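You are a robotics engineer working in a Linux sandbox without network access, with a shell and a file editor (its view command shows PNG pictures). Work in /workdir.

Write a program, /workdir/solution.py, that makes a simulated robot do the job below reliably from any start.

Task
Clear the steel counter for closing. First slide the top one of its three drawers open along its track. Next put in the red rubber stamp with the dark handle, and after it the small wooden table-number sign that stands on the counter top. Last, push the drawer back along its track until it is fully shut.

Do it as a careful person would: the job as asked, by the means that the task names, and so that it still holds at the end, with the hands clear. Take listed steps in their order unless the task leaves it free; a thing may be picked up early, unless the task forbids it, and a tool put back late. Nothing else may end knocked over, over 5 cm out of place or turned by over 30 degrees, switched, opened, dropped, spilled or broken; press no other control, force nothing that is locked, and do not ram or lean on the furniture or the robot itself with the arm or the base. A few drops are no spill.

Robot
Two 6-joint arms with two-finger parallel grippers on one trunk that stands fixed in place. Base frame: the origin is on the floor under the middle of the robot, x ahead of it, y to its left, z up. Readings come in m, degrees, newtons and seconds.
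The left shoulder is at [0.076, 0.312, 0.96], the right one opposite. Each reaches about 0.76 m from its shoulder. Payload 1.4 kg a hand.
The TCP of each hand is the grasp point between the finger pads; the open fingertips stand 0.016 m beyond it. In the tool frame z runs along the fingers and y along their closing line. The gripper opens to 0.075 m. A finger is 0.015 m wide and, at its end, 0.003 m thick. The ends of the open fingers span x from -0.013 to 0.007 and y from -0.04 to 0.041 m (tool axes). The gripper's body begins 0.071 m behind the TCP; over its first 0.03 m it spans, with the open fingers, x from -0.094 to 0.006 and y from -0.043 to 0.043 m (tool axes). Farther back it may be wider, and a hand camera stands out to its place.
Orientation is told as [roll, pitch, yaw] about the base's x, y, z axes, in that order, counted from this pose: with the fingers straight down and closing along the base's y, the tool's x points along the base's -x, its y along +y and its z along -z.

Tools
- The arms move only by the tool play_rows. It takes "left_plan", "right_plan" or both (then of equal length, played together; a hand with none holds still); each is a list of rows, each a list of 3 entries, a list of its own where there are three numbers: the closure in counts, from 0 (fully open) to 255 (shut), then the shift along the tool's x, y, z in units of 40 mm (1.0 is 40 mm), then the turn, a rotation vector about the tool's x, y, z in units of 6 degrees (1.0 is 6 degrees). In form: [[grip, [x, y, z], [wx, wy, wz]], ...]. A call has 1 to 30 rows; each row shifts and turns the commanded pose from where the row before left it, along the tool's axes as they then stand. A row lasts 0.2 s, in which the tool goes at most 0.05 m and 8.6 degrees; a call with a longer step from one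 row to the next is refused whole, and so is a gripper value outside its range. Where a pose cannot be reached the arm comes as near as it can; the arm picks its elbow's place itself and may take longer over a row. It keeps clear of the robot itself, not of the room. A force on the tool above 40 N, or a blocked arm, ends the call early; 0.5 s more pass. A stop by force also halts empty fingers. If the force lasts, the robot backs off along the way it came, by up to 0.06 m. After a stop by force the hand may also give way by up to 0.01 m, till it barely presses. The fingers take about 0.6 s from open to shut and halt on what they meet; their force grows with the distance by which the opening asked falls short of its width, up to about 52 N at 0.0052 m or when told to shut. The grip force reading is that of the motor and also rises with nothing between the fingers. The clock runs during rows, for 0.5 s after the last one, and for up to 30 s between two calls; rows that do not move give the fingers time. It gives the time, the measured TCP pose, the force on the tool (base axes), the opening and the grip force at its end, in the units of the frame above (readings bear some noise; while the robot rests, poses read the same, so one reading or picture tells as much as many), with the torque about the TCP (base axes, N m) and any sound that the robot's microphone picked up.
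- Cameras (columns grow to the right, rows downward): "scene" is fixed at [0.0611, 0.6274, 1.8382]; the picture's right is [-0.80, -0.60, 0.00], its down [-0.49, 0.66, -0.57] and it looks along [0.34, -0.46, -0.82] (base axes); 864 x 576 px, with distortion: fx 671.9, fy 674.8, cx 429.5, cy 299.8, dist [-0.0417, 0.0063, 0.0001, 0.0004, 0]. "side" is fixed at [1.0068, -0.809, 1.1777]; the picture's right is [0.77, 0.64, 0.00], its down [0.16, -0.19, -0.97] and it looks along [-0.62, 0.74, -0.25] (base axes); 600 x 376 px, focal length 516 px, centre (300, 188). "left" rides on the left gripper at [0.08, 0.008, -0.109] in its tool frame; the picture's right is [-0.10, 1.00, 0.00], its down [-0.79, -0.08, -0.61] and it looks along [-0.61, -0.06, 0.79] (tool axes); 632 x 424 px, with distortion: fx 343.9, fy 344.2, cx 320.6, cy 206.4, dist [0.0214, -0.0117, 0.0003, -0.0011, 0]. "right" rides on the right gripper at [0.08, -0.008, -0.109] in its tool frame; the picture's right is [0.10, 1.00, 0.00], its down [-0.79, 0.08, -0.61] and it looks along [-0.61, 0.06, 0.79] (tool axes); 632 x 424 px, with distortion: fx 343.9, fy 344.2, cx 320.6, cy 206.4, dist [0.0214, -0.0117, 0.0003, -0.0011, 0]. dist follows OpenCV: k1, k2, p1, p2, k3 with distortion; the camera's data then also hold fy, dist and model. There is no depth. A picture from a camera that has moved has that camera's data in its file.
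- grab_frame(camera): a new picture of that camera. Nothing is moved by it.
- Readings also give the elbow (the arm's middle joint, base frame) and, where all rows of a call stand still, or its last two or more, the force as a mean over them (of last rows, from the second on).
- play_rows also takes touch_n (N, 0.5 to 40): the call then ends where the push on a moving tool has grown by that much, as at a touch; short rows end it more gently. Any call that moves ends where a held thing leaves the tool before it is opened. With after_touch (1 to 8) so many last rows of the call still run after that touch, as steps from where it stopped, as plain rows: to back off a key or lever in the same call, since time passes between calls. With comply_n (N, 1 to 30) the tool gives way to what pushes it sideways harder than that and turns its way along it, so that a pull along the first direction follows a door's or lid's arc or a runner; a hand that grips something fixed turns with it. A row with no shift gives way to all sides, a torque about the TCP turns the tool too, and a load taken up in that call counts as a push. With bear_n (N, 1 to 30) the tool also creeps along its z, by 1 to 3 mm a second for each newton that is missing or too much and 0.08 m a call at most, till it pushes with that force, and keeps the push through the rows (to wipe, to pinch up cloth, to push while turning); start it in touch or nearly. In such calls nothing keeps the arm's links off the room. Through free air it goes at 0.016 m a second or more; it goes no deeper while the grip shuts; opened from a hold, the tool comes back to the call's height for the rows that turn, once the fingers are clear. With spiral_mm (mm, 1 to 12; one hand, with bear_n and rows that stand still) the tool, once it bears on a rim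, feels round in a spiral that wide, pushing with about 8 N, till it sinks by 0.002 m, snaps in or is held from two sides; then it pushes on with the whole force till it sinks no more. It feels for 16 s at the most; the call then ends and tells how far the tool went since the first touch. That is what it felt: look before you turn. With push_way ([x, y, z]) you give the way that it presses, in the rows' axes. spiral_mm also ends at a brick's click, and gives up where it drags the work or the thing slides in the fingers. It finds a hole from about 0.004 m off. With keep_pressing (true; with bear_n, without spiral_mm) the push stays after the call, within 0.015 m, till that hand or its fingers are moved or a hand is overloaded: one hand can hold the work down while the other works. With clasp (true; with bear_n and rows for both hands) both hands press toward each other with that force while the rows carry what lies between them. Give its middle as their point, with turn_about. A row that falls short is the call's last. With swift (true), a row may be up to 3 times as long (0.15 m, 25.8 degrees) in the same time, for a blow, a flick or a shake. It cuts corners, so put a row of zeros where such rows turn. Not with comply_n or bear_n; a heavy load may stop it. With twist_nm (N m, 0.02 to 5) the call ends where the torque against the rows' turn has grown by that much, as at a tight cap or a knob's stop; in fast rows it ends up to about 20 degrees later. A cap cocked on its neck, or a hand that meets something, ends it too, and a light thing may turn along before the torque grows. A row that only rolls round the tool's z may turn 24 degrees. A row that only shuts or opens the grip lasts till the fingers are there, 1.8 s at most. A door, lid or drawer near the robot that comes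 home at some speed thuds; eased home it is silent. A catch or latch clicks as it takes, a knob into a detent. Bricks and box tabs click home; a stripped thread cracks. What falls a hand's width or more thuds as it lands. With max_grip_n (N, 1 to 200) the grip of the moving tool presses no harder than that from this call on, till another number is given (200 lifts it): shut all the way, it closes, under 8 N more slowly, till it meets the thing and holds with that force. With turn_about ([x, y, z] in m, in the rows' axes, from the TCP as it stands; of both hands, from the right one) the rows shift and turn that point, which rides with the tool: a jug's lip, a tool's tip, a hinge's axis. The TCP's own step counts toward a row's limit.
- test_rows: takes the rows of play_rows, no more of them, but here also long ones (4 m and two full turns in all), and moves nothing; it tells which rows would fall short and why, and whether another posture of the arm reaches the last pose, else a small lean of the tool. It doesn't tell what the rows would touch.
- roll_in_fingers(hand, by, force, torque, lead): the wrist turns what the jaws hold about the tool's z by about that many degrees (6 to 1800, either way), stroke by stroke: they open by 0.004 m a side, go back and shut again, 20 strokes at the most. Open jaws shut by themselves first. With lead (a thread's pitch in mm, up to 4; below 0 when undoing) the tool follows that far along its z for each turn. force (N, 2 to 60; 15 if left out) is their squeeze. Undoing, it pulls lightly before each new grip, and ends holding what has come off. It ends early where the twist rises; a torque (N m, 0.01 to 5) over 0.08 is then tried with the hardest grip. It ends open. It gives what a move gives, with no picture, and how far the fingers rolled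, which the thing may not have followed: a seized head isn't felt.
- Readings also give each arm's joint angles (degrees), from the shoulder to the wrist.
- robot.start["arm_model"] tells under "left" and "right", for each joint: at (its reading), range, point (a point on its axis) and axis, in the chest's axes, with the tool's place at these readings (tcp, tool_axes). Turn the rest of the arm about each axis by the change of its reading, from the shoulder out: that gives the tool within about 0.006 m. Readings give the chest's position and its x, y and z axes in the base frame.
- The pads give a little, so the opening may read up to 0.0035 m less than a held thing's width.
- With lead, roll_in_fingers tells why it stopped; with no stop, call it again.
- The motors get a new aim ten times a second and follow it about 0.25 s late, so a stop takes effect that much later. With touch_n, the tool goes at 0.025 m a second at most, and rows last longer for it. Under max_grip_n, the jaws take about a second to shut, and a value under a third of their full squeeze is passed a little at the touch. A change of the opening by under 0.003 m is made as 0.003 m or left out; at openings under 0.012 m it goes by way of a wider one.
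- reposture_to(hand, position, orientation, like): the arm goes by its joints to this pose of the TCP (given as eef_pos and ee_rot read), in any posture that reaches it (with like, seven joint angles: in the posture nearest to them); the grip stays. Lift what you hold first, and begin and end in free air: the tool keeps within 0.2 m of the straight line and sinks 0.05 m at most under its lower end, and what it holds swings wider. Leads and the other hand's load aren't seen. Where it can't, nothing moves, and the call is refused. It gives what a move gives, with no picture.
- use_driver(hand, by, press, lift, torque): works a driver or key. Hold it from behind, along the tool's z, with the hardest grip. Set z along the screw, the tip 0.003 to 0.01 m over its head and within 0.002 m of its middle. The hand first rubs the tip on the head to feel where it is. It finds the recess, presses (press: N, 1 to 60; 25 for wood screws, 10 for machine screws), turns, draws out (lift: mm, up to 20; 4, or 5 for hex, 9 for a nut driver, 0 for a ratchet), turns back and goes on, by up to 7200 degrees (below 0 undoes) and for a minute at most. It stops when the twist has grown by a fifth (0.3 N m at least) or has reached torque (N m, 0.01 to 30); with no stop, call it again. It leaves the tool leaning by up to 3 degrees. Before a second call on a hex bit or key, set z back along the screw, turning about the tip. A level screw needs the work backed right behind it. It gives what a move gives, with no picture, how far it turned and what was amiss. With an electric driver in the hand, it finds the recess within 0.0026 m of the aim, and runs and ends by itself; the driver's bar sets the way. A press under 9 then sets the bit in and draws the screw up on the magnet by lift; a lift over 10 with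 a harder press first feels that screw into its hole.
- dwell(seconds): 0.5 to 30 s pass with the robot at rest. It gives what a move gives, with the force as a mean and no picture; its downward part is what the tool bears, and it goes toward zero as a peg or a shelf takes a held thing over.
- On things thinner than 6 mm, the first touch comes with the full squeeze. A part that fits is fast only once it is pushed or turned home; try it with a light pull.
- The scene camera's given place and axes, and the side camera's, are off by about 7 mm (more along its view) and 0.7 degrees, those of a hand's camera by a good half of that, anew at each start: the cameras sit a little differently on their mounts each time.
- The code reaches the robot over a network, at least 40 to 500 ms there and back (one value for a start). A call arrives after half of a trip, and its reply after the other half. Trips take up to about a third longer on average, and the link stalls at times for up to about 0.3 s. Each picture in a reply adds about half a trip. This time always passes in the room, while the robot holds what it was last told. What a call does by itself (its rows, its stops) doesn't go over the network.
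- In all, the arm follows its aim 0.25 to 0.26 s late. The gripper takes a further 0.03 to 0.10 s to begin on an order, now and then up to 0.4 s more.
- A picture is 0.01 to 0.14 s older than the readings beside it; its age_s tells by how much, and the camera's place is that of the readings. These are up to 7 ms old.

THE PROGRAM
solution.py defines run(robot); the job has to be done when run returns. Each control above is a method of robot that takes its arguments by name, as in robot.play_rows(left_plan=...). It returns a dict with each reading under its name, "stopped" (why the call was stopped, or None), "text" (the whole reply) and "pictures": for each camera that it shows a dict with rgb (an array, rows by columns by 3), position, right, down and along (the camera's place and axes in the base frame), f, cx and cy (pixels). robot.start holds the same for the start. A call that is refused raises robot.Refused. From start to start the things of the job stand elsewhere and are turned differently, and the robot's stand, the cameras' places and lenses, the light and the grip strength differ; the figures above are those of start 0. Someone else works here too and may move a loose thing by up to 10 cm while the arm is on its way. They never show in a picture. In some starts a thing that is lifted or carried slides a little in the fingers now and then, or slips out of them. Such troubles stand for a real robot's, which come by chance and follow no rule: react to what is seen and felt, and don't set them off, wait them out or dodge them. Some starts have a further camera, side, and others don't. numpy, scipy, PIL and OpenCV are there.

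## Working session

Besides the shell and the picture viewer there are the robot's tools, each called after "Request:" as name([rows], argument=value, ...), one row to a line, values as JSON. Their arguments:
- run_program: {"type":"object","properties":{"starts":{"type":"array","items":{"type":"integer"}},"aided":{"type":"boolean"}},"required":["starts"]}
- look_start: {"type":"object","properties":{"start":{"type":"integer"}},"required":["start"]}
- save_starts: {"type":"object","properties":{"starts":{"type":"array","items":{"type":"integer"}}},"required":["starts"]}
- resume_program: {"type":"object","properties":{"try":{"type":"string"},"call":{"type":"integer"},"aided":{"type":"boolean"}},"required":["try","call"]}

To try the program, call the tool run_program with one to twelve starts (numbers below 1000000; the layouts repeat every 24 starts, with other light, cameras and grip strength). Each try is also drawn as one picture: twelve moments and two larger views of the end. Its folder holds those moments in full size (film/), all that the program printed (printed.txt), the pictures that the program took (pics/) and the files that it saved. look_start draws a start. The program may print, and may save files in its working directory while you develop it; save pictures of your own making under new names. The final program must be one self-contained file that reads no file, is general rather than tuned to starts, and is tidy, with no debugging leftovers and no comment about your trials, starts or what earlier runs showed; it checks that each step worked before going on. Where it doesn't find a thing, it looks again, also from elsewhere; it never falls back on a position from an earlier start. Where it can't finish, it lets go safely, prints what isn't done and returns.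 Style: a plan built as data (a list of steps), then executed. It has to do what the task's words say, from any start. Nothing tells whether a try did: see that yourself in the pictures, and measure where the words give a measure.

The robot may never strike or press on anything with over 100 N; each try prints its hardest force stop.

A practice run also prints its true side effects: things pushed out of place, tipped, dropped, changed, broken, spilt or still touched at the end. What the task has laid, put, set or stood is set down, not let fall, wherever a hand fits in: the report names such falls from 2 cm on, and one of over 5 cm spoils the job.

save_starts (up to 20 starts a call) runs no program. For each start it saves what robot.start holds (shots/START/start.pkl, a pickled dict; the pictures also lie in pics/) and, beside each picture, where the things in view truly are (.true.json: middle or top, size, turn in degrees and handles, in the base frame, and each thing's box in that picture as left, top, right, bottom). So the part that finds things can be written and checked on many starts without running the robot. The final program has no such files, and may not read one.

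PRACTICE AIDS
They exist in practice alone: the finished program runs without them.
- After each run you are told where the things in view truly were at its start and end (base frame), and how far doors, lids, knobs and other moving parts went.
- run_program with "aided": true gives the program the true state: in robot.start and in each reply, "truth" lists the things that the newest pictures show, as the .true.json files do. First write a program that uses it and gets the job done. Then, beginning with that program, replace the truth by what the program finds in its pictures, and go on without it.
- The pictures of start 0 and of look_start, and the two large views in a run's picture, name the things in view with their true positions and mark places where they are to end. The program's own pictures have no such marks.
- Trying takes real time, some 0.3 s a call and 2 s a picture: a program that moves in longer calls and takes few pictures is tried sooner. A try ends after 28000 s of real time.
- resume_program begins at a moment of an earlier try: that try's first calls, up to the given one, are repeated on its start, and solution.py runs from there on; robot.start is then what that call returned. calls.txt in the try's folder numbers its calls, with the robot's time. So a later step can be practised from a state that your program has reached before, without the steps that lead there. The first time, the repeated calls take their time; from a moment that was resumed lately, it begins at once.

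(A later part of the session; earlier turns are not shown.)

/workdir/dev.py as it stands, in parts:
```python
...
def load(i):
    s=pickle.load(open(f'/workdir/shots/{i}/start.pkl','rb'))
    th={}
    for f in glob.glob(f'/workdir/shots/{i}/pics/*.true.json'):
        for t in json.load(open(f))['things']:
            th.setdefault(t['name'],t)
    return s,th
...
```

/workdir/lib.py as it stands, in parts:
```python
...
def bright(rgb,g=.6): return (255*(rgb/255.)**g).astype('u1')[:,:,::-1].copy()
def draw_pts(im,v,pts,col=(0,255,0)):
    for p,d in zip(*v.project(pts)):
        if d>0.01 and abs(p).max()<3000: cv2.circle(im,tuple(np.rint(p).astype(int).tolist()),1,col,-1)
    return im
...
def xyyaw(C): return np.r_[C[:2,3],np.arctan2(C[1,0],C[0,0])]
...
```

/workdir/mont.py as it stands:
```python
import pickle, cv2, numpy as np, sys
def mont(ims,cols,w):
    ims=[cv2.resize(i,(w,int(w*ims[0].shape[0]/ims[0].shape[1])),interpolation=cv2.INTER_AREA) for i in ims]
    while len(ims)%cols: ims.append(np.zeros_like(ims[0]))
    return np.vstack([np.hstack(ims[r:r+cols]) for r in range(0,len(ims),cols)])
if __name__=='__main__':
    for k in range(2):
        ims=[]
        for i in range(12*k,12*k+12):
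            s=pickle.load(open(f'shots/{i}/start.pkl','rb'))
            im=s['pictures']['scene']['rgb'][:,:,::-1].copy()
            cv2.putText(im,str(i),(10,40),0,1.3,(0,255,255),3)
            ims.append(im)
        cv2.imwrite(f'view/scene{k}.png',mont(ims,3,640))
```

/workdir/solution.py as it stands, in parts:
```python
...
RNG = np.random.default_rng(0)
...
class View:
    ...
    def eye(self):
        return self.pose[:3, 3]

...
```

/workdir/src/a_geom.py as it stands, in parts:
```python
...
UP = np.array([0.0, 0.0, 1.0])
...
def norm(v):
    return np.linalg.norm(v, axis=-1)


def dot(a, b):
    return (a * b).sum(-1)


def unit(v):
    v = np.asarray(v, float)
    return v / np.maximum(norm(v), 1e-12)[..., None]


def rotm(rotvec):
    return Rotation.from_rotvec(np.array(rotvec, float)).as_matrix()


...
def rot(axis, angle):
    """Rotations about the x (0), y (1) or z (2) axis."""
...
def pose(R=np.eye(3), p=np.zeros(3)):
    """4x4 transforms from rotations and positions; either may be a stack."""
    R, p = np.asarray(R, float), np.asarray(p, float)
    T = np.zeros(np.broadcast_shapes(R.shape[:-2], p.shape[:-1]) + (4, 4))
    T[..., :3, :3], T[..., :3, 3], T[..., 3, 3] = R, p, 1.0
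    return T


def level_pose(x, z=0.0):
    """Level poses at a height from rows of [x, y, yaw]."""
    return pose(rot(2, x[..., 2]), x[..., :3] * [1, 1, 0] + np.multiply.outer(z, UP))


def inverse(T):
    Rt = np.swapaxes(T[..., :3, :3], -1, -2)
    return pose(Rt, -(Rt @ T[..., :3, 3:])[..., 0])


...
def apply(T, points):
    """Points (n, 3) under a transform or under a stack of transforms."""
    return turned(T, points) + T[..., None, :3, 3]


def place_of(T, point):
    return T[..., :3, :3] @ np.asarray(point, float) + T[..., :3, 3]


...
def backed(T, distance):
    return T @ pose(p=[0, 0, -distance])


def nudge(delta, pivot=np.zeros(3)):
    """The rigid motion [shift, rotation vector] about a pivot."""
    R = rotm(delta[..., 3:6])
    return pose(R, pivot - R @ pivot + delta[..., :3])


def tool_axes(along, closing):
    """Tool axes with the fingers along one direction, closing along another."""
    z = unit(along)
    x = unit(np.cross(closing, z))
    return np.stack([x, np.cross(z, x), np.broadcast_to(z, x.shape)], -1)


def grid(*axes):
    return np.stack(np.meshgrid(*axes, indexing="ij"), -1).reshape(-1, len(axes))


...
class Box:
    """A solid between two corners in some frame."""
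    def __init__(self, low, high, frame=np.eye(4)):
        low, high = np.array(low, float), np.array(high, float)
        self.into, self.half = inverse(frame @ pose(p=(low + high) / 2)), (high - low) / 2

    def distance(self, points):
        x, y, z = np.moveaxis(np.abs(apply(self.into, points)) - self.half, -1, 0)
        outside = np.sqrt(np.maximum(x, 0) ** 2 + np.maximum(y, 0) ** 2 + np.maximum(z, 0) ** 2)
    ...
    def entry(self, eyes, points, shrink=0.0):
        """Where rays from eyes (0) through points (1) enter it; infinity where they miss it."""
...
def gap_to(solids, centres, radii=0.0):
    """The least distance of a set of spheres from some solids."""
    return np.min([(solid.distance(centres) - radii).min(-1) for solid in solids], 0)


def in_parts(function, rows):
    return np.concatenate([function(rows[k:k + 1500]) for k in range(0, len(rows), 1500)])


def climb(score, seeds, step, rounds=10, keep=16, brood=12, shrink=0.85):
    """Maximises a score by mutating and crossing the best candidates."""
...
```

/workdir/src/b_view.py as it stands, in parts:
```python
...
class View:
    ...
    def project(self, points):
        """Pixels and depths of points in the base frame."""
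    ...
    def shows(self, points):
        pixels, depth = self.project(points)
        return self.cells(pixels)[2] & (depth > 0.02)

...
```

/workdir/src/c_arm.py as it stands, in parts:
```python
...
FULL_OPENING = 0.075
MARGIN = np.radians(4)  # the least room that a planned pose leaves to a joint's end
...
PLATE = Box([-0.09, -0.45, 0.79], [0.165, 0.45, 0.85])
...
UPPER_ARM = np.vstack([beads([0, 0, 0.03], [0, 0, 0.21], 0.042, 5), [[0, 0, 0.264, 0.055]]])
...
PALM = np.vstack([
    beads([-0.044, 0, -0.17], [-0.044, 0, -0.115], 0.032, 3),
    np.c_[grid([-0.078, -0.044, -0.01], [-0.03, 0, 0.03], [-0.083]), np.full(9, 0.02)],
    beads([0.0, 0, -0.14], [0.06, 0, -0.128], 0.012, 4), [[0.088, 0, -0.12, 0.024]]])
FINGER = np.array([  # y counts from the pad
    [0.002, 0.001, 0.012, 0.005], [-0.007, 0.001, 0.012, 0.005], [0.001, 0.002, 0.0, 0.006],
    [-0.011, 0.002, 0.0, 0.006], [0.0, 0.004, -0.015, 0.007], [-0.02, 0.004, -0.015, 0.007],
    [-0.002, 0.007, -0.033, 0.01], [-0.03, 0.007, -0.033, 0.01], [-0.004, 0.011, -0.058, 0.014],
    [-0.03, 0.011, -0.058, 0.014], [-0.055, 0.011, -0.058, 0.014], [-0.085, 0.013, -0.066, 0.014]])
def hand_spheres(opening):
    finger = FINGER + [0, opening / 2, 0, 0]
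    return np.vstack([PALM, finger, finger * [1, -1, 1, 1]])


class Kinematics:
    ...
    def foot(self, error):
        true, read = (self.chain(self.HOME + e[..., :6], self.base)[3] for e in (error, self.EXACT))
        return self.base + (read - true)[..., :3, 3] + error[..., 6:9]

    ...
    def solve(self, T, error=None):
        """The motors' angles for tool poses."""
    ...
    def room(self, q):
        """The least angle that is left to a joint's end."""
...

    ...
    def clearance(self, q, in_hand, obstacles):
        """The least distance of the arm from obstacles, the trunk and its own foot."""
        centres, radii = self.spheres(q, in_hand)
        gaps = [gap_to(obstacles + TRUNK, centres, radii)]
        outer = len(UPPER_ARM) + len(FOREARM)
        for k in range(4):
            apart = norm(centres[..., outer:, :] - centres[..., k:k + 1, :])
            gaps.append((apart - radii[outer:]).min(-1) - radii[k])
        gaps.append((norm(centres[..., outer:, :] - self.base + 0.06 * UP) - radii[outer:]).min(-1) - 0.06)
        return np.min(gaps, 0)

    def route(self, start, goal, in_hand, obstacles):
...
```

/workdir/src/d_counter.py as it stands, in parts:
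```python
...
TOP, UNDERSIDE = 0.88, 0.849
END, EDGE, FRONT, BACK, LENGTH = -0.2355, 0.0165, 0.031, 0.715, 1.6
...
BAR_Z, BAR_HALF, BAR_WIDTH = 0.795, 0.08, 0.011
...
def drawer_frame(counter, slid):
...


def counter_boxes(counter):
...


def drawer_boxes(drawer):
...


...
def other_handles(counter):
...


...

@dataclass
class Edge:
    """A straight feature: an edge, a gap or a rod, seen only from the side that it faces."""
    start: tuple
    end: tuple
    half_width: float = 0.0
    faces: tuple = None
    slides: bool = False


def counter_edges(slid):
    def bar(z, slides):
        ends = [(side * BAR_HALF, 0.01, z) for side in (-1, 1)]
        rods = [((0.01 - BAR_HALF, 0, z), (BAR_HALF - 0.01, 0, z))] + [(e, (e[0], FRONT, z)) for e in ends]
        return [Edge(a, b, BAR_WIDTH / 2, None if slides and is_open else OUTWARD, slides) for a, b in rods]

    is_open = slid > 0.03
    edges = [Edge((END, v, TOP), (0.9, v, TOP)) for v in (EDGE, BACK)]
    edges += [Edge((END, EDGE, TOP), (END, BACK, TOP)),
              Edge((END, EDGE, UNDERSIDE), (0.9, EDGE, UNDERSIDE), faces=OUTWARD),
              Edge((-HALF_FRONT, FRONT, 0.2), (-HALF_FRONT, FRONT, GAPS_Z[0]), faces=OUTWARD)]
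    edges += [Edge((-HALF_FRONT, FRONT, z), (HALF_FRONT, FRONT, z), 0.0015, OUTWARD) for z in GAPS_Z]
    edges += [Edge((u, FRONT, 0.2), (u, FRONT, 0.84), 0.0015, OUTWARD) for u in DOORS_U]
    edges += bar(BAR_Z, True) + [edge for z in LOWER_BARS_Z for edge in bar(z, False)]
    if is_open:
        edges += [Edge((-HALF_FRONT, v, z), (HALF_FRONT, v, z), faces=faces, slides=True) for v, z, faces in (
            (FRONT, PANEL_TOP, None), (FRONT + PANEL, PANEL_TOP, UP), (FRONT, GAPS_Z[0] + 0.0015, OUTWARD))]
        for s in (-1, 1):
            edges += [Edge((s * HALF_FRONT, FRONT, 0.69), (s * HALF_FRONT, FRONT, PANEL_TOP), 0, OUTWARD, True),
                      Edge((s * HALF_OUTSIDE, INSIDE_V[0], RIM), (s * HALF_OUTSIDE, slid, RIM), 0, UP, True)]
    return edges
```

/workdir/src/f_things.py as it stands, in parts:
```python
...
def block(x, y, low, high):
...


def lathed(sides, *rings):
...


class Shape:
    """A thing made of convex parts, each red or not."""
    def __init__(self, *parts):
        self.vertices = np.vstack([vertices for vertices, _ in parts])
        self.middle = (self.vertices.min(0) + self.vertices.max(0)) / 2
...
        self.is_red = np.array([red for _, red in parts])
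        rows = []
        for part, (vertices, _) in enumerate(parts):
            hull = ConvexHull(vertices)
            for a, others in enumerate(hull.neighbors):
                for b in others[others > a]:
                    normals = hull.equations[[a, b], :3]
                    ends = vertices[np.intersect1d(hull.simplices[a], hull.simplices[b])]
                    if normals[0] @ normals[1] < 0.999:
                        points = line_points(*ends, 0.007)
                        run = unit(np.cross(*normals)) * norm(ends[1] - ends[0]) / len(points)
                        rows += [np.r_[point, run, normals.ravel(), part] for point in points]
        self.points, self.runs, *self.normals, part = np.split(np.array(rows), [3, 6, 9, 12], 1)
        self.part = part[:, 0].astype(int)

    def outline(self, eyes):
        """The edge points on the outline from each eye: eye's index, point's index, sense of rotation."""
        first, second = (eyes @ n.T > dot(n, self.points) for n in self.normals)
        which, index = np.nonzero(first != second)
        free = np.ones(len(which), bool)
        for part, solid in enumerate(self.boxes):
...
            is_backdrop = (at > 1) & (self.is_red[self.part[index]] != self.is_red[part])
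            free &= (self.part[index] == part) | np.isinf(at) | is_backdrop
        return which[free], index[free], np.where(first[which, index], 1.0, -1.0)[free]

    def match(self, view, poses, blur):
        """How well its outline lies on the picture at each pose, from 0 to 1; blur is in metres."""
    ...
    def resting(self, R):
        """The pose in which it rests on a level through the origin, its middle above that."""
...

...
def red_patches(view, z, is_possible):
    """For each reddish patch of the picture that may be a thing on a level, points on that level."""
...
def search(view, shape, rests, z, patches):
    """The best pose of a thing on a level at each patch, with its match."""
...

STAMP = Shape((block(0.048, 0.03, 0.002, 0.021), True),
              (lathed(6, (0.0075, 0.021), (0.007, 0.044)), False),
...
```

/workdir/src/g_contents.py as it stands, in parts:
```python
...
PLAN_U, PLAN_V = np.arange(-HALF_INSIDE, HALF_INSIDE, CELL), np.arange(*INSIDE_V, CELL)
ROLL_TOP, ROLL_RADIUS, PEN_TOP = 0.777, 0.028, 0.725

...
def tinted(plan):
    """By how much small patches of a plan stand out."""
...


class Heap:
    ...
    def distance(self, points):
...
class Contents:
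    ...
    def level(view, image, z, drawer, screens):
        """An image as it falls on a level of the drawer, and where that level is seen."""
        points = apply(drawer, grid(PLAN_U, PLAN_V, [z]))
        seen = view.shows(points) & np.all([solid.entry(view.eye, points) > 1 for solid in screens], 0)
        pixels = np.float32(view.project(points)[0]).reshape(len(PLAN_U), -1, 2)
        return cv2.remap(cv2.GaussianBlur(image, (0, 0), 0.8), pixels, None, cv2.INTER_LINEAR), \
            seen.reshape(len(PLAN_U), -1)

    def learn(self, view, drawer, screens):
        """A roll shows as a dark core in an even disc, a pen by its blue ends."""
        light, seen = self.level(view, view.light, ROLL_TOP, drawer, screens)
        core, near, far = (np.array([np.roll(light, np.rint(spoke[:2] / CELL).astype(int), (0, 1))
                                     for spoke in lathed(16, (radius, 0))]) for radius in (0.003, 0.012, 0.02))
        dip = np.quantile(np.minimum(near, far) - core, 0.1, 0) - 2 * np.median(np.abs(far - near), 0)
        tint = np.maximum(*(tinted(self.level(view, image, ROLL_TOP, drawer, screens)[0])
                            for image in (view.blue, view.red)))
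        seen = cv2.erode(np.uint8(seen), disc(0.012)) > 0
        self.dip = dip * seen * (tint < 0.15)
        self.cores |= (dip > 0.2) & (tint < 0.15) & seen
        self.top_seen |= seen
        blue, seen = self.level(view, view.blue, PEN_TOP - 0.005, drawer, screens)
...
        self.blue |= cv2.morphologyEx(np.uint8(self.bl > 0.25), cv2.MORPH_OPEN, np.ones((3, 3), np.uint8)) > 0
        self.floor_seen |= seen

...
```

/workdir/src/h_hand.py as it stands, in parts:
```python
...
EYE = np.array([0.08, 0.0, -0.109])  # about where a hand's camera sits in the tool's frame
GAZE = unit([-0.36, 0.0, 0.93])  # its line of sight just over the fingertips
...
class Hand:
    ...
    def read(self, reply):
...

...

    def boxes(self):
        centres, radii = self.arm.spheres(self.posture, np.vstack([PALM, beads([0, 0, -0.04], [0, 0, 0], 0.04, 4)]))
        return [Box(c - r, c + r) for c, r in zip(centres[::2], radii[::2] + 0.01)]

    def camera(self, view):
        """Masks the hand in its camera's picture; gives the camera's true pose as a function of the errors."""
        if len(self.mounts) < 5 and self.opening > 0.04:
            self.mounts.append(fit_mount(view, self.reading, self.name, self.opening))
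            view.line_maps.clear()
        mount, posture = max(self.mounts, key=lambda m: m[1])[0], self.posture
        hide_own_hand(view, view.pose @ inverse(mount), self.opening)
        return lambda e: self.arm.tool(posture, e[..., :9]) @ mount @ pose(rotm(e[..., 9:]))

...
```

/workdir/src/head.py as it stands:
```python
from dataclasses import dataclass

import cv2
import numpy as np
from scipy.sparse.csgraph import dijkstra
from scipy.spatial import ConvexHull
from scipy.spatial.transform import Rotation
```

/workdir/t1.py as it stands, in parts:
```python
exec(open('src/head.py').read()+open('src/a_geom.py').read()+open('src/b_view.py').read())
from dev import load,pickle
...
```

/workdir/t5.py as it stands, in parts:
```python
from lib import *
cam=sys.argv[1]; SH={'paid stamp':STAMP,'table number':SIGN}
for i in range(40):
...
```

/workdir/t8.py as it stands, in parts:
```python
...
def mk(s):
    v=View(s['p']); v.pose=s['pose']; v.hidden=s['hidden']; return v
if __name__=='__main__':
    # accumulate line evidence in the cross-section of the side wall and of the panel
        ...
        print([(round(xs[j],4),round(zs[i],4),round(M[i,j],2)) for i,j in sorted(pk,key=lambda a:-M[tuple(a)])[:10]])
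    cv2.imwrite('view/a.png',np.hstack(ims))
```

```bash
cd /workdir && python - <<'E'
p='src/g_contents.py'; s=open(p).read()
s=s.replace('0.777, 0.028','0.775, 0.028').replace('self.dip = dip * seen * (tint < 0.15)\n        ','').replace('''        self.bl = tinted(blue) * seen
        self.blue |= cv2.morphologyEx(np.uint8(self.bl > 0.25),''','''        self.blue |= cv2.morphologyEx(np.uint8(seen & (tinted(blue) > 0.25)),''').replace('''        seen = view.shows(points) & np.all(''','''        seen = view.shows(points) & (unit(view.eye - points)[:, 2] > 0.5)
        seen &= np.all(''')
open(p,'w').write(s)
E
cat > t11.py <<'E'
from t8 import *
SH={'paid stamp':STAMP,'table number':SIGN}
def draw_shape(im,v,sh,T,col):
    w,i,_=sh.outline(place_of(inverse(T[None]),v.eye)); draw_pts(im,v,apply(T,sh.points[i]),col)
if __name__=='__main__':
  ims=[]
  for s in V:
    if s['c'] not in('left','right'): continue
    v=mk(s); C=s['counter']; th=s['th']; t=time.time()
    if v.eye[2]<TOP+.05: continue
    P=red_patches(v,TOP,lambda p:Box([END,EDGE,.8],[.3,.45,1],C).distance(p)<.05); out=[]; im=bright(s['p']['rgb'],.7)
    for (n,sh),col in zip(SH.items(),((0,255,0),(255,100,0))):
        f=sorted(search(v,sh,[np.eye(4)],TOP,P),key=lambda a:-a[1])
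        Tt=level_pose(np.r_[th[n]['centre'][:2],np.radians(th[n]['yaw'])],TOP); vis=v.shows(apply(Tt,sh.points)).mean()
        right=[(T,q) for T,q in f if norm(T[:2,3]-th[n]['centre'][:2])<.03]; wrong=[b for a,b in f if norm(a[:2,3]-th[n]['centre'][:2])>.03]
        if right:
            T,q=right[0]; e=(T[:2,3]-th[n]['centre'][:2])*1000; ey=(np.degrees(xyyaw(T)[2])-th[n]['yaw']+90)%180-90
            out.append('vis %.1f q %.2f e (%3.0f,%3.0f,%3.0f,%4.0f) wrong %.2f'%(vis,q,*e,(T[2,3]-TOP)*1e3,ey,max(wrong,default=0)))
        else: out.append('vis %.1f %-29s wrong %.2f'%(vis,'none',max(wrong,default=0)))
        if f and f[0][1]>.3: draw_shape(im,v,sh,f[0][0],col)
    cv2.putText(im,s['run'][9:]+' %d'%s['k'],(5,25),0,.8,(0,255,255),2); ims.append(im)
    print('%3s %2d'%(s['run'][9:],s['k']),len(P),'%.1fs'%(time.time()-t),' | '.join(out),flush=True)
  cv2.imwrite('view/a.png',mont(ims[:20],5,400)); cv2.imwrite('view/b.png',mont(ims[20:],5,400))
E
python t11.py
```

```text
  1 33 0 0.0s vis 0.0 none                          wrong 0.00 | vis 0.0 none                          wrong 0.00
  1 35 3 0.6s vis 1.0 q 0.45 e (  5, -4, -2,   6) wrong 0.25 | vis 0.3 q 0.22 e (  8,  8,  1,  72) wrong 0.19
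  1 37 5 1.0s vis 0.5 q 0.35 e (  1, -2, -0,   4) wrong 0.21 | vis 0.8 q 0.40 e (  5, -3, -1,   1) wrong 0.18
  1 39 5 0.9s vis 0.9 q 0.33 e (  2, -1, -2,   7) wrong 0.17 | vis 0.2 none                          wrong 0.22
  1 41 5 1.0s vis 0.0 none                          wrong 0.20 | vis 0.2 q 0.21 e (-12, -3,  0,   2) wrong 0.14
 16 28 4 0.7s vis 1.0 q 0.40 e (  3, -4, -3,   2) wrong 0.27 | vis 0.9 q 0.43 e (  2, -5, -1,   2) wrong 0.15
 16 30 4 0.7s vis 1.0 q 0.42 e (  2, -0, -2,   4) wrong 0.26 | vis 0.5 q 0.31 e (  1, -2, -1,   3) wrong 0.18
 16 32 2 0.4s vis 1.0 q 0.49 e (  2, -2, -2,  -1) wrong 0.22 | vis 0.9 q 0.50 e (  1, -2,  1,   2) wrong 0.08
 16 34 2 0.4s vis 1.0 q 0.39 e (  3, -2, -1,   2) wrong 0.33 | vis 1.0 q 0.58 e (  2, -3,  1,   2) wrong 0.12
 16 36 4 0.7s vis 1.0 q 0.52 e (  3,  0, -1,   4) wrong 0.28 | vis 1.0 q 0.47 e ( -0, -1,  5,   0) wrong 0.19
 16 38 3 0.5s vis 0.8 q 0.34 e (  2, -1, -1,  -2) wrong 0.33 | vis 1.0 q 0.65 e (  1, -1,  1,   2) wrong 0.20
 16 40 1 0.2s vis 0.0 none                          wrong 0.15 | vis 0.0 none                          wrong 0.15
 16 43 1 0.2s vis 0.0 none                          wrong 0.21 | vis 0.0 none                          wrong 0.15
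 14 23 2 0.4s vis 1.0 q 0.35 e (  1, -2, -2,  -3) wrong 0.23 | vis 1.0 q 0.41 e (  2, -1, -2,  -0) wrong 0.14
 14 25 2 0.4s vis 1.0 q 0.34 e ( -0, -5, -0,  -6) wrong 0.26 | vis 1.0 q 0.62 e (  2, -3, -3,   1) wrong 0.14
 14 27 4 0.7s vis 1.0 q 0.50 e ( -0, -4, -3,   5) wrong 0.39 | vis 1.0 q 0.53 e ( -1, -2, -2,   0) wrong 0.19
 14 29 2 0.4s vis 0.3 q 0.26 e ( -1, -2, -0,   1) wrong 0.18 | vis 1.0 q 0.24 e (  3, -2, -0,  -1) wrong 0.22
 14 31 1 0.2s vis 0.0 none                          wrong 0.28 | vis 1.0 q 0.58 e (  6,  4, -0,  -1) wrong 0.00
 14 33 4 0.7s vis 0.3 q 0.33 e ( -0, -7, -3,   2) wrong 0.31 | vis 1.0 q 0.59 e (  0, -3,  0,   0) wrong 0.22
 14 35 0 0.0s vis 0.0 none                          wrong 0.00 | vis 0.0 none                          wrong 0.00
 14 37 0 0.0s vis 0.0 none                          wrong 0.00 | vis 0.0 none                          wrong 0.00
  3 20 3 0.6s vis 1.0 q 0.42 e (  5,  0, -2,   2) wrong 0.36 | vis 1.0 q 0.59 e (  3, -0, -1,   1) wrong 0.19
  3 22 2 0.4s vis 1.0 q 0.41 e (  1, -1,  1,   3) wrong 0.28 | vis 0.9 q 0.48 e ( -1, -2,  1,  -0) wrong 0.23
  3 24 3 0.5s vis 1.0 q 0.51 e (  0, -1, -0,  -2) wrong 0.28 | vis 1.0 q 0.60 e ( -1,  0,  1,  -0) wrong 0.17
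  3 26 2 0.4s vis 1.0 q 0.42 e (  4,  1, -2,   4) wrong 0.31 | vis 1.0 q 0.59 e (  1,  1, -1,  -1) wrong 0.16
  3 28 2 0.4s vis 0.9 q 0.43 e (  6, -1, -0,   6) wrong 0.25 | vis 1.0 q 0.51 e (  4, -1,  0,  -0) wrong 0.17
  3 30 2 0.4s vis 1.0 q 0.50 e (  2,  1, -0,   3) wrong 0.33 | vis 1.0 q 0.62 e (  1,  0,  1,   0) wrong 0.14
  3 32 0 0.0s vis 0.0 none                          wrong 0.00 | vis 0.0 none                          wrong 0.00
  3 34 0 0.0s vis 0.0 none                          wrong 0.00 | vis 0.0 none                          wrong 0.00
```

View /workdir/view/a.png

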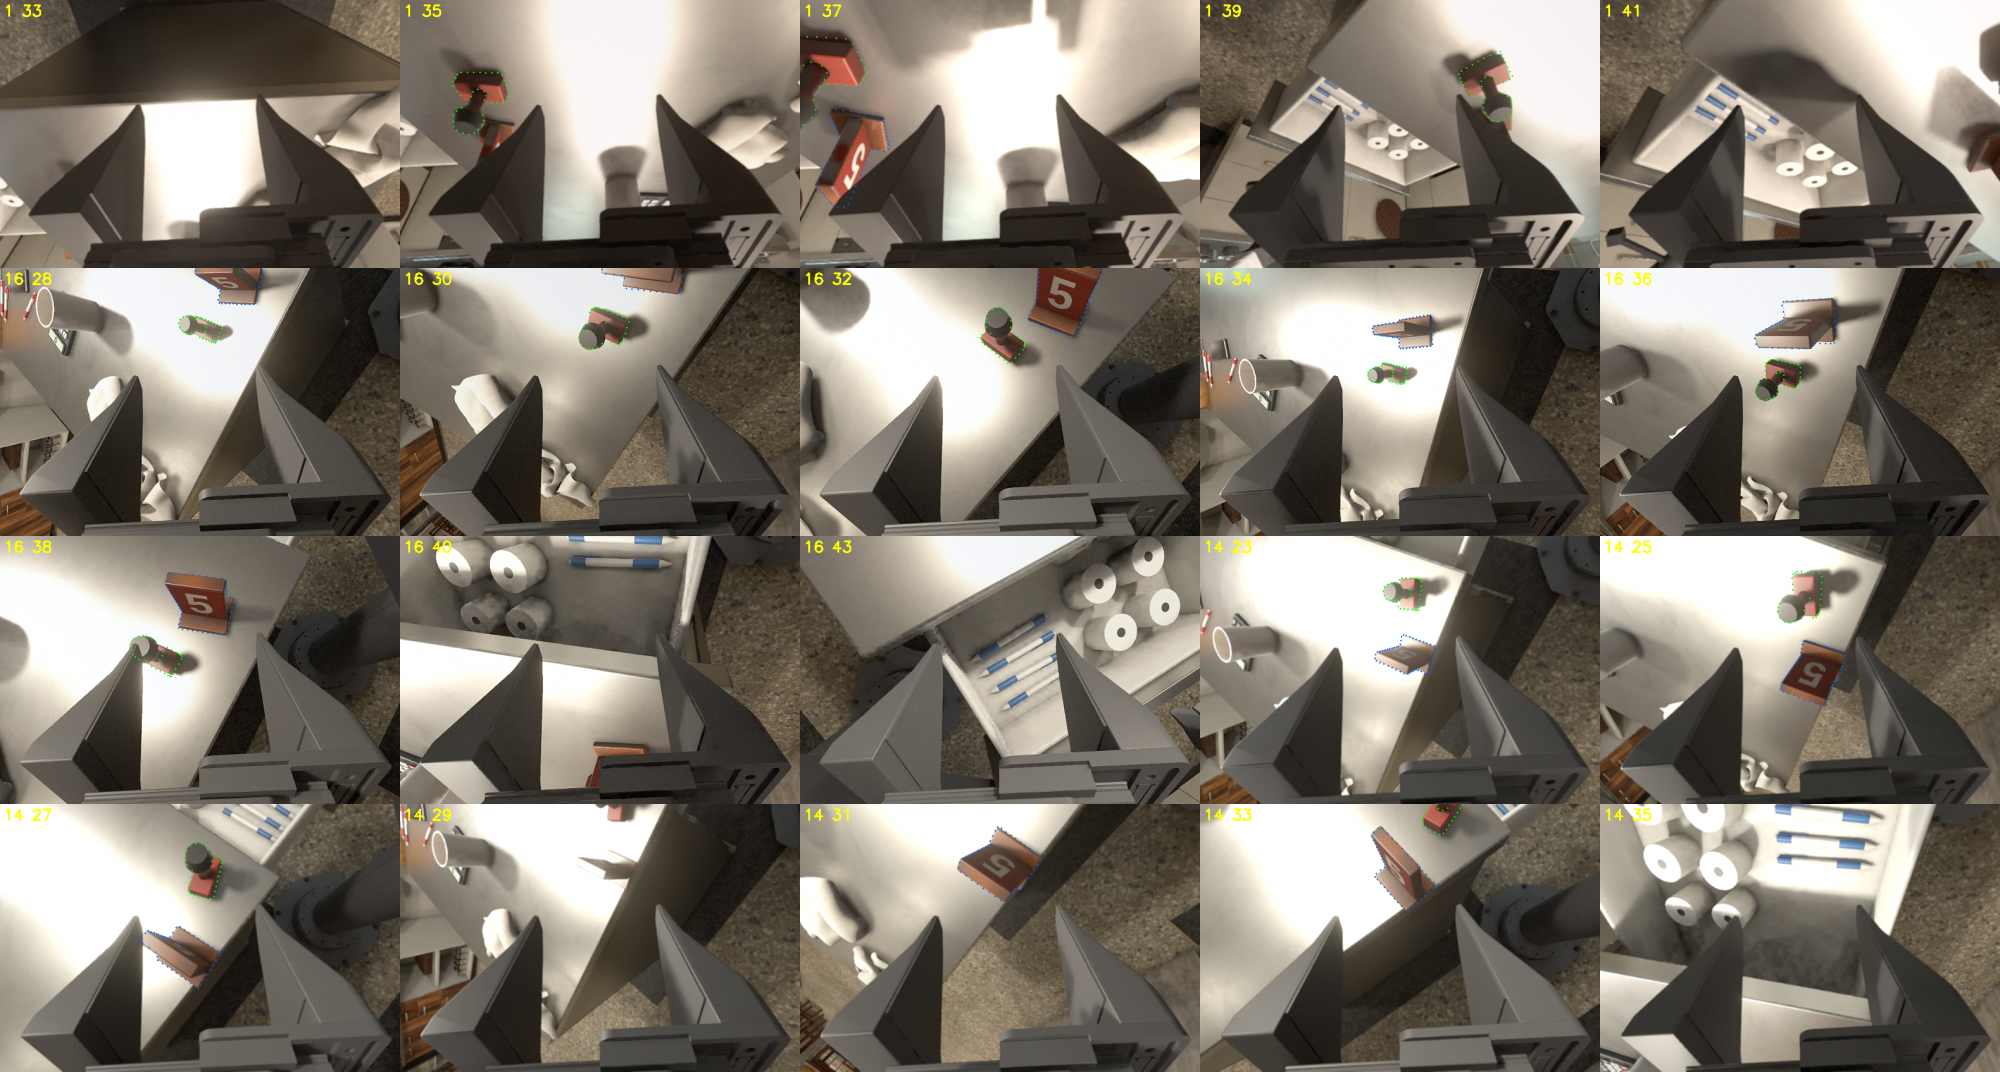

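```bash
cd /workdir && cat > t12.py <<'E'
from t11 import *
def crop(s,v,sh,T,k=4,half=65):
    c=v.project(place_of(T,sh.middle))[0]; half=int(.06*v.focal[0]/norm(place_of(T,sh.middle)-v.eye)); k=200/half
    M=np.array([[k,0,200-k*c[0]],[0,k,200-k*c[1]]]); im=cv2.warpAffine(bright(s['p']['rgb'],.7),M,(400,400),flags=cv2.INTER_CUBIC)
    w,i,_=sh.outline(place_of(inverse(T[None]),v.eye))
    for p in v.project(apply(T,sh.points[i]))[0]: cv2.circle(im,tuple(np.rint(M@np.r_[p,1]).astype(int).tolist()),2,(0,255,0),-1)
    return im
def refit(v,sh,T):
    def poses(x): return T@level_pose(x,x[:,3])
    return sh.fit(v,poses,RNG.normal(size=(200,4))*[.003,.003,.1,.001],[2,2,80,.7],[np.inf,np.inf,np.inf,.003])
if __name__=='__main__':
    n=sys.argv[1]; sh=SH[n]; ims=[]
    for s in V:
        if s['c']!='left': continue
        v=mk(s); th=s['th']; Tt=level_pose(np.r_[th[n]['centre'][:2],np.radians(th[n]['yaw'])],TOP)
        if v.shows(apply(Tt,sh.points)).mean()<.9: continue
        T,q=refit(v,sh,Tt); im=crop(s,v,sh,T); cv2.putText(im,'%.2f'%q,(5,25),0,.8,(0,255,255),2); ims.append(im)
    cv2.imwrite('view/a.png',mont(ims[:15],5,400))
E
python t12.py 'paid stamp'
```

```text
(no output)
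```

View /workdir/view/a.png

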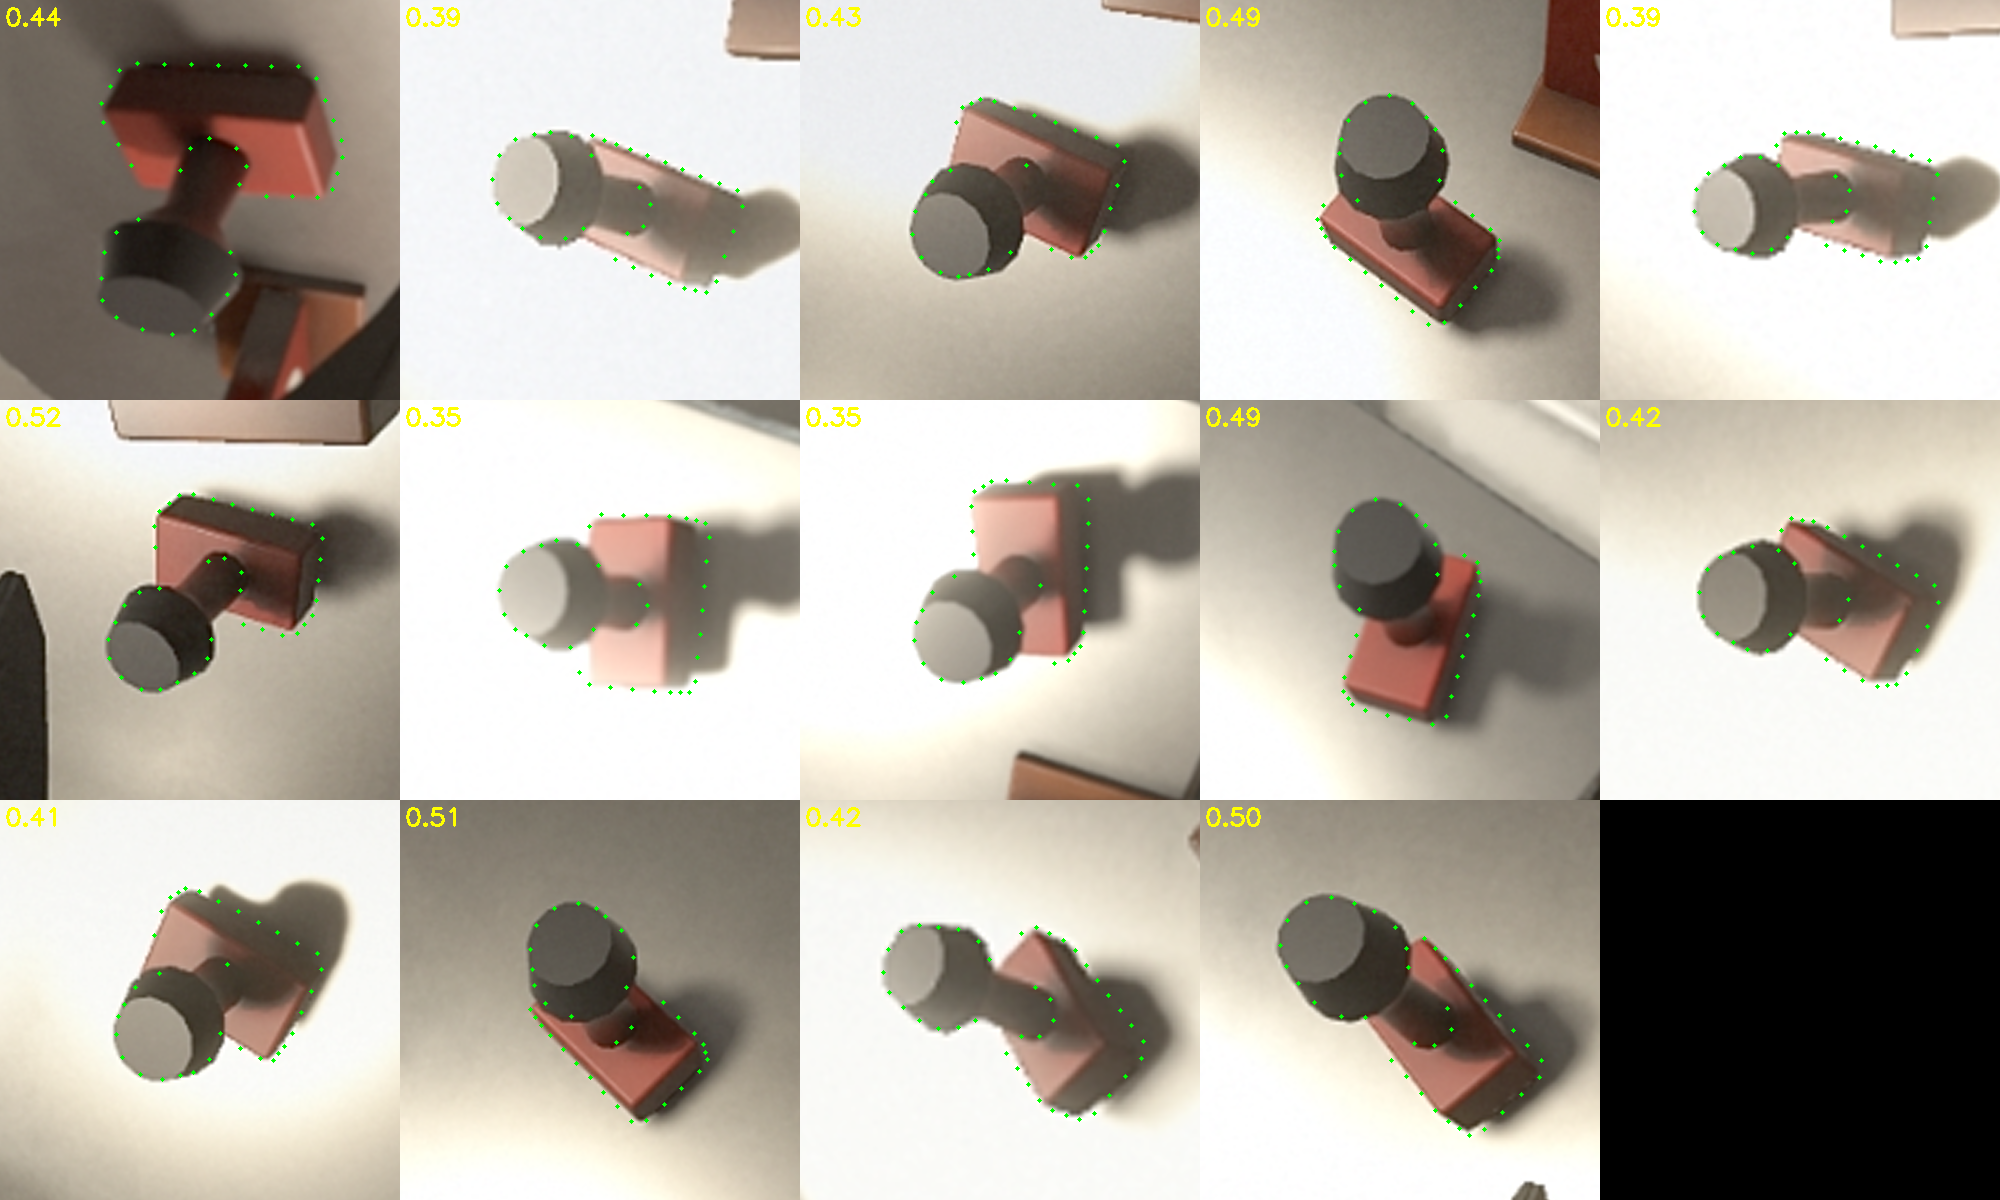

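```bash
cd /workdir && python - <<'E'
def sub(p,a,b):
    s=open(p).read(); assert a in s,(p,a); open(p,'w').write(s.replace(a,b))
p='src/f_things.py'
sub(p,'''        self.boxes = [Box(vertices.min(0), vertices.max(0)) for vertices, _ in parts]
''','''        self.corners = [(vertices.min(0), vertices.max(0)) for vertices, _ in parts]
''')
sub(p,'''        rows = []
        for part, (vertices, _) in enumerate(parts):
            hull = ConvexHull(vertices)
''','''        self.planes, rows = [], []
        for part, (vertices, _) in enumerate(parts):
            hull = ConvexHull(vertices)
            self.planes.append(np.unique(hull.equations.round(5), axis=0).T)
''')
sub(p,'''        for part, solid in enumerate(self.boxes):
            at = solid.entry(eyes[which], self.points[index])
            is_backdrop = (at > 1) & (self.is_red[self.part[index]] != self.is_red[part])
            free &= (self.part[index] == part) | np.isinf(at) | is_backdrop
''','''        for part, planes in enumerate(self.planes):
            start, end = (eyes @ planes[:3] + planes[3])[which], (self.points @ planes[:3] + planes[3])[index]
            at = start / (start - end + 1e-9)
            enter, leave = np.where(start > end, at, 0).max(1), np.where(start < end, at, np.inf).min(1)
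            is_backdrop = (enter > 1) & (self.is_red[self.part[index]] != self.is_red[part])
            free &= (self.part[index] == part) | (enter > leave) | is_backdrop
''')
E
cat > t13.py <<'E'
from t12 import *
n=sys.argv[1]
if n=='paid stamp':
    mkshape=lambda p:Shape((block(p[0],p[1],p[2],p[3]),True),(lathed(6,(p[4],p[3]),(p[5],p[6])),False),(lathed(10,(p[5],p[6]),(p[7],p[8]),(p[9],.072)),False))
    p=np.array([.047,.028,.003,.021,.0075,.007,.044,.0143,.058,.0107])
else:
    mkshape=lambda p:Shape((block(p[0],p[1],0,p[2]),True),(block(p[3],p[4],p[2],p[5]),True)); p=np.array([.064,.05,.008,.058,.012,.083])
D=[]
for s in V:
    v=mk(s); th=s['th']; Tt=level_pose(np.r_[th[n]['centre'][:2],np.radians(th[n]['yaw'])],TOP)
    if s['c']!='left' or v.shows(apply(Tt,SH[n].points)).mean()<.8: continue
    D.append([v,Tt])
for it in range(4):
    sh=mkshape(p)
    for d in D: d[1]=refit(d[0],sh,d[1])[0]
    N=level_pose(RNG.normal(size=(60,3))*[.0004,.0004,.01],RNG.normal(size=60)*.0004)
    def sc(p):
        sh=mkshape(p); return np.mean([sh.match(v,T@N,.0008).max() for v,T in D])
    best=sc(p)
    for k in range(len(p)):
        for d in(-.002,-.001,.001,.002,-.0005,.0005):
            p2=p.copy(); p2[k]+=d; s2=sc(p2)
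            if s2>best+.0005: best,p=s2,p2
    print(n,round(best,3),p,'z',np.mean([T[2,3] for v,T in D]),flush=True)
E
export OMP_NUM_THREADS=1; python t13.py 'paid stamp' & python t13.py 'table number'; wait; python -c "
from lib import *
s,th=load(0); print(th['paid stamp'],th['table number'])"
```

```text
table number 0.54 [0.063  0.0495 0.007  0.0595 0.0125 0.083 ] z 0.8798268392259615
paid stamp 0.485 [0.047  0.027  0.0035 0.021  0.0075 0.007  0.044  0.0153 0.058  0.0112] z 0.8798937802128591
table number 0.544 [0.063  0.0495 0.007  0.059  0.0125 0.083 ] z 0.8797295037979213
paid stamp 0.49 [0.0465 0.027  0.0035 0.021  0.0075 0.007  0.044  0.0153 0.058  0.0112] z 0.8795900406523864
table number 0.546 [0.063  0.0495 0.007  0.059  0.013  0.0825] z 0.8795773242493762
table number 0.548 [0.063  0.0495 0.007  0.059  0.013  0.0825] z 0.8797517682866147
paid stamp 0.491 [0.0465 0.027  0.0035 0.021  0.0075 0.007  0.044  0.0153 0.058  0.0112] z 0.8795775947665682
paid stamp 0.492 [0.0465 0.027  0.0035 0.021  0.0075 0.007  0.044  0.0153 0.058  0.0112] z 0.8794649170824982
{'name': 'paid stamp', 'centre': [0.587, 0.273, 0.916], 'size': [0.048, 0.03, 0.072], 'yaw': 39.0, 'tilt': 0, 'foot_top_z': [0.88, 0.952], 'box': [461, 165, 487, 199]} {'name': 'table number', 'centre': [0.503, 0.256, 0.921], 'size': [0.064, 0.05, 0.083], 'yaw': -12.0, 'tilt': 0, 'foot_top_z': [0.88, 0.963], 'box': [417, 155, 453, 197]}
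```

```bash
cd /workdir && python - <<'E'
def sub(p,a,b):
    s=open(p).read(); assert a in s,(p,a); open(p,'w').write(s.replace(a,b))
p='src/a_geom.py'
sub(p,'''(high - low) / 2

    def distance''','''(high - low) / 2
        self.top = apply(frame, grid(*zip(low, high)))[:, 2].max()

    def distance''')
sub(p,'''    return np.min([(solid.distance(centres) - radii).min(-1) for solid in solids], 0)
''','''    return np.min([(solid.distance(centres) - radii).min(-1) for solid in solids], 0)


def bearing_of(direction):
    return np.arctan2(direction[..., 1], direction[..., 0])
''')
p='src/f_things.py'
s=open(p).read(); s=s[:s.index('STAMP = Shape')]
s+='''@dataclass
class Hold:
    """Where the jaws can take a thing, along which of its axes, and how far askew."""
    point: tuple
    axes: tuple
    width: float
    leeway: float
    merit: float = 0.0

    def opening(self, spare):
        return min(FULL_OPENING, self.width + spare)


@dataclass(eq=False)
class Thing:
    """A loose thing; its pose and the level that it rests on are known once it has been seen."""
    name: str
    shape: Shape
    holds: list
    lying: list  # the turns [about x, about y], in degrees, in which it lies when tipped over
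    pose: np.ndarray = None
    level: float = None

    def rests(self, may_lie):
        turns = np.radians([(0, 0), *self.lying * may_lie])
        return [self.shape.resting(rot(0, x) @ rot(1, y)) for x, y in turns]

    def solids(self):
        return [Box(low, high, self.pose) for low, high in self.shape.corners]


def make_stamp():
    shape = Shape((block(0.047, 0.027, 0.0035, 0.021), True),
                  (lathed(6, (0.0075, 0.021), (0.007, 0.044)), False),
                  (lathed(10, (0.007, 0.044), (0.0153, 0.058), (0.0112, 0.072)), False))
    holds = [Hold((0, 0, 0.058), (1, 1, 0), 0.03, 0.35), Hold((0, 0, 0.012), (0, 1, 0), 0.027, 0.35, -0.2),
             Hold((0, 0, 0.012), (1, 0, 0), 0.047, 0.3, -0.2)]
    return Thing("stamp", shape, holds, [(88, 0), (0, 90), (0, 102)])


def make_sign():
    shape = Shape((block(0.0635, 0.05, 0, 0.007), True), (block(0.059, 0.0125, 0.007, 0.083), True))
    holds = [Hold((0, 0, 0.062), (0, 1, 0), 0.0125, 0.6), Hold((0, 0, 0.056), (1, 0, 0), 0.059, 0.25, -0.3),
             Hold((0, 0, 0.035), (1, 0, 0), 0.059, 0.25, -0.35)]
    return Thing("sign", shape, holds, [(104, 0), (0, 91.7)])
'''
s=s.replace("self.vertices = np.vstack([vertices for vertices, _ in parts])","self.vertices = np.vstack([np.zeros(3), *(vertices for vertices, _ in parts)])")
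s=s.replace("        self.part = part[:, 0].astype(int)\n","        self.part = part[:, 0].astype(int)\n        self.skin = np.vstack([self.vertices[:17], self.points[::5]])\n")
open(p,'w').write(s)

p='src/c_arm.py'
sub(p,'''TRUNK = [PLATE, Box([-0.09, -0.09, 0], [0.09, 0.09, 0.8]), Box([-0.09, -0.04, 0.8], [0.0, 0.04, 1.8])]''',
'''TRUNK = [PLATE, Box([-0.09, -0.09, 0], [0.09, 0.09, 0.8]), Box([-0.09, -0.04, 0.8], [0.0, 0.04, 1.8]),
         Box([-1, -1, 0], [-0.15, 1, 2])]  # the last one is the unseen room behind the robot''')
sub(p,'''    finger = FINGER + [0, opening / 2, 0, 0]
    return np.vstack([PALM, finger, finger * [1, -1, 1, 1]])
''','''    finger = FINGER + [0, opening / 2, 0, 0]
    return np.vstack([PALM, finger, finger * [1, -1, 1, 1]])
''')
sub(p,'''        gaps.append((norm(centres[..., outer:, :] - self.base + 0.06 * UP) - radii[outer:]).min(-1) - 0.06)
''','''        gaps.append((norm(centres[..., outer:, :] - self.base + 0.06 * UP) - radii[outer:]).min(-1) - 0.06)
        gaps.append(dot(centres[..., outer + 1, :] - self.base, rot(2, q[..., 0])[..., 0]) - 0.06)
''')
sub(p,'''"""The least distance of the arm from obstacles, the trunk and its own foot."""''','''"""The least distance of the arm from obstacles, the trunk, its own foot and its own yaw axis."""''')

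p='src/h_hand.py'
s=open(p).read(); a=s.index('    def boxes(self)'); b=s.index('    def camera(')
s=s[:a]+'''    def spheres(self):
        return self.arm.spheres(self.posture, self.shape())

    def bounds(self):
        centres, radii = self.spheres()
        return Box((centres - radii[:, None]).min(0), (centres + radii[:, None]).max(0))

'''+s[b:]
open(p,'w').write(s)
E
cat > src/i_plan.py <<'E'
# ---------------------------------------------------------------- choosing poses
# A grade is 1 where there is ample room, 0 where a pose is just possible and below 0 where it isn't.

BAR_OPENING = 0.042  # the jaws' opening on the way onto the handle and off it
BAR_DEPTH = 0.003  # how far the grasp point goes past the middle of the bar
BAR_STANDOFF, FAR_STANDOFF, NEAR_STANDOFF = 0.055, 0.11, 0.05
SPARE_TO_TAKE, SPARE_TO_LEAVE = 0.036, 0.02  # how much wider than a thing the jaws open
CARRY_LEVEL, HOVER = TOP + 0.04, 0.022
DOWNWARD = np.array([[0.0, 1, 0], [1, 0, 0], [0, 0, -1]])  # fingers down, closing along x


def weakest(*grades):
    """Joins grades so that the worst one counts most."""
    grades = np.minimum(np.array(np.broadcast_arrays(*grades)), 1.0)
    return grades.min(0) + 0.15 * (grades.mean(0) - 1) * (grades.min(0) > 0) * grades.min(0)


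def grade_stop(hand, T, opening, solids, touched=lambda solid: False):
    """Grades of tool poses; the fingertips may come near the solids that are to be touched."""
    spheres, q = hand_spheres(opening), hand.arm.solve(T)
    tips, rest = spheres[spheres[:, 2] > -0.02], spheres[spheres[:, 2] <= -0.02]
    return [(hand.arm.room(q) - MARGIN / 2) / 0.25, (hand.arm.clearance(q, rest, solids) - 0.004) / 0.025,
            (gap_to([s for s in solids if not touched(s)] + [PLATE], apply(T, tips[:, :3]), tips[:, 3]) - 0.003) / 0.015]


def bar_grips(x):
    """Tool poses in the drawer's frame from rows of [dip, slant, place on the bar, side]."""
    dip, slant, place, side = x.T
    along = np.stack([np.sin(slant) * np.cos(dip), np.cos(slant) * np.cos(dip), -np.sin(dip)], -1)
    closing = unit(np.cross(along, [1, 0, 0])) * np.where(side < 0, -1, 1)[:, None]
    at = np.stack([place, 0 * place, 0 * place + BAR_Z], -1)
    return pose(tool_axes(along, closing), at + BAR_DEPTH * along)


def plan_bar_grip(hand, counter, start, end):
    """The grade and the tool pose (drawer's frame) for sliding the drawer from start to end."""
    stops = [(start, BAR_STANDOFF), (start, 0), ((start + end) / 2, 0), (end, 0), (end, BAR_STANDOFF)]

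    def grade(x):
        grades = [(0.062 - np.abs(x[:, 2])) / 0.035, (1.0 - np.abs(x[:, 1])) / 0.55, (1.25 - np.abs(x[:, 0])) / 0.6]
        for slid, back in stops:
            drawer = drawer_frame(counter, slid)
            solids = counter_boxes(counter) + other_handles(counter) + drawer_boxes(drawer)[:1]
            grades += grade_stop(hand, drawer @ backed(bar_grips(x), back), BAR_OPENING, solids, lambda solid: True)
        return weakest(*grades)

    seeds = RNG.uniform([-0.2, -0.9, -0.055, -1], [1.2, 0.9, 0.055, 1], (600, 4))
    best, grades = climb(grade, seeds, [0.15, 0.15, 0.01, 0], rounds=6, keep=12)
    return grades[0], bar_grips(best)[0]


def plan_look(hand, target, side, distance, solids, leeway=0.5):
    """The grade and the tool pose for seeing a target from about one side and distance."""
    base = tool_axes(-np.asarray(side), np.cross(side, [0.3, 0.5, 0.1]))

    def poses(x):
        sight = base @ rotm(x[:, :3] * [1, 1, 0]) @ rot(2, x[:, 2])
        R = sight @ tool_axes(GAZE, [0, 1, 0]).T
        return pose(R, target - sight[:, :, 2] * (distance * (1 + x[:, 3:])) - R @ EYE)

    def grade(x):
        T = poses(x)
        q, eye = hand.arm.solve(T), place_of(T, EYE)
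        ray = eye[:, None] + (target - eye)[:, None] * np.linspace(0, 1 - 0.06 / distance, 12)[:, None]
        off = norm(x[:, :2]) / leeway + np.abs(x[:, 3]) / 0.5
        return weakest((hand.arm.room(q) - MARGIN) / 0.15, gap_to(solids, ray) / 0.02 + 0.3, 1 - 0.4 * off,
                       (hand.arm.clearance(q, hand.shape(), solids) - 0.02) / 0.03) - 0.03 * norm(q - hand.posture)

    seeds = RNG.uniform([-leeway, -leeway, -np.pi, -0.3], [leeway, leeway, np.pi, 0.4], (800, 4))
    best, grades = climb(grade, seeds, [0.15, 0.15, 0.3, 0.08], rounds=5, keep=10)
    return grades[0], poses(best)[0]


class Transfer:
    """A way for one hand to take a thing by one hold and to set it down in the drawer.

    It is chosen as [bearing of the jaws, tilt] at the thing and [u, v, bearing, tuck] in the drawer,
    where tuck is how far the thing goes in along the floor.
    """

    STEPS = np.array([0.15, 0.1, 0.015, 0.015, 0.2, 0.01])

    def __init__(self, room, hand, thing, hold, spared=None):
        self.room, self.hand, self.thing, self.hold, self.spared = room, hand, thing, hold, spared
        self.choice, self.grade = None, -np.inf
        self.in_hand = None  # the thing's pose in the tool's frame, once it is held

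    def grasps(self, x):
        """Tool poses on the thing, its poses once the jaws have squared it, and how far askew the jaws come."""
        thing, R = self.thing, rot(2, x[:, 0]) @ DOWNWARD @ rot(1, x[:, 1])
        point = place_of(thing.pose, self.hold.point)
        normal = unit((R[..., 1] @ thing.pose[:3, :3] * self.hold.axes) @ thing.pose[:3, :3].T + 1e-9)
        squared = nudge(np.outer(x[:, 0] - bearing_of(normal), [0, 0, 0, 0, 0, 1]), point) @ thing.pose
        at = point + max(0, thing.level + 0.022 - point[2]) * UP + 0.003 * R[..., 0]
        return pose(R, at), squared, np.arccos(np.clip(dot(normal, R[..., 1]), -1, 1)) + 2 * np.abs(normal[:, 2])

    def ways_in(self, x, grasp, held):
        """Tool poses above the drawer, low in it, over the spot and on the spot."""
        drawer = self.room.belief.drawer
        upright = pose(rot(2, -bearing_of(grasp[..., 1])[...]) @ grasp[..., :3, :3], [0, 0, 0]) if False else None
        return upright

E
echo
```

```text
(no output)
```

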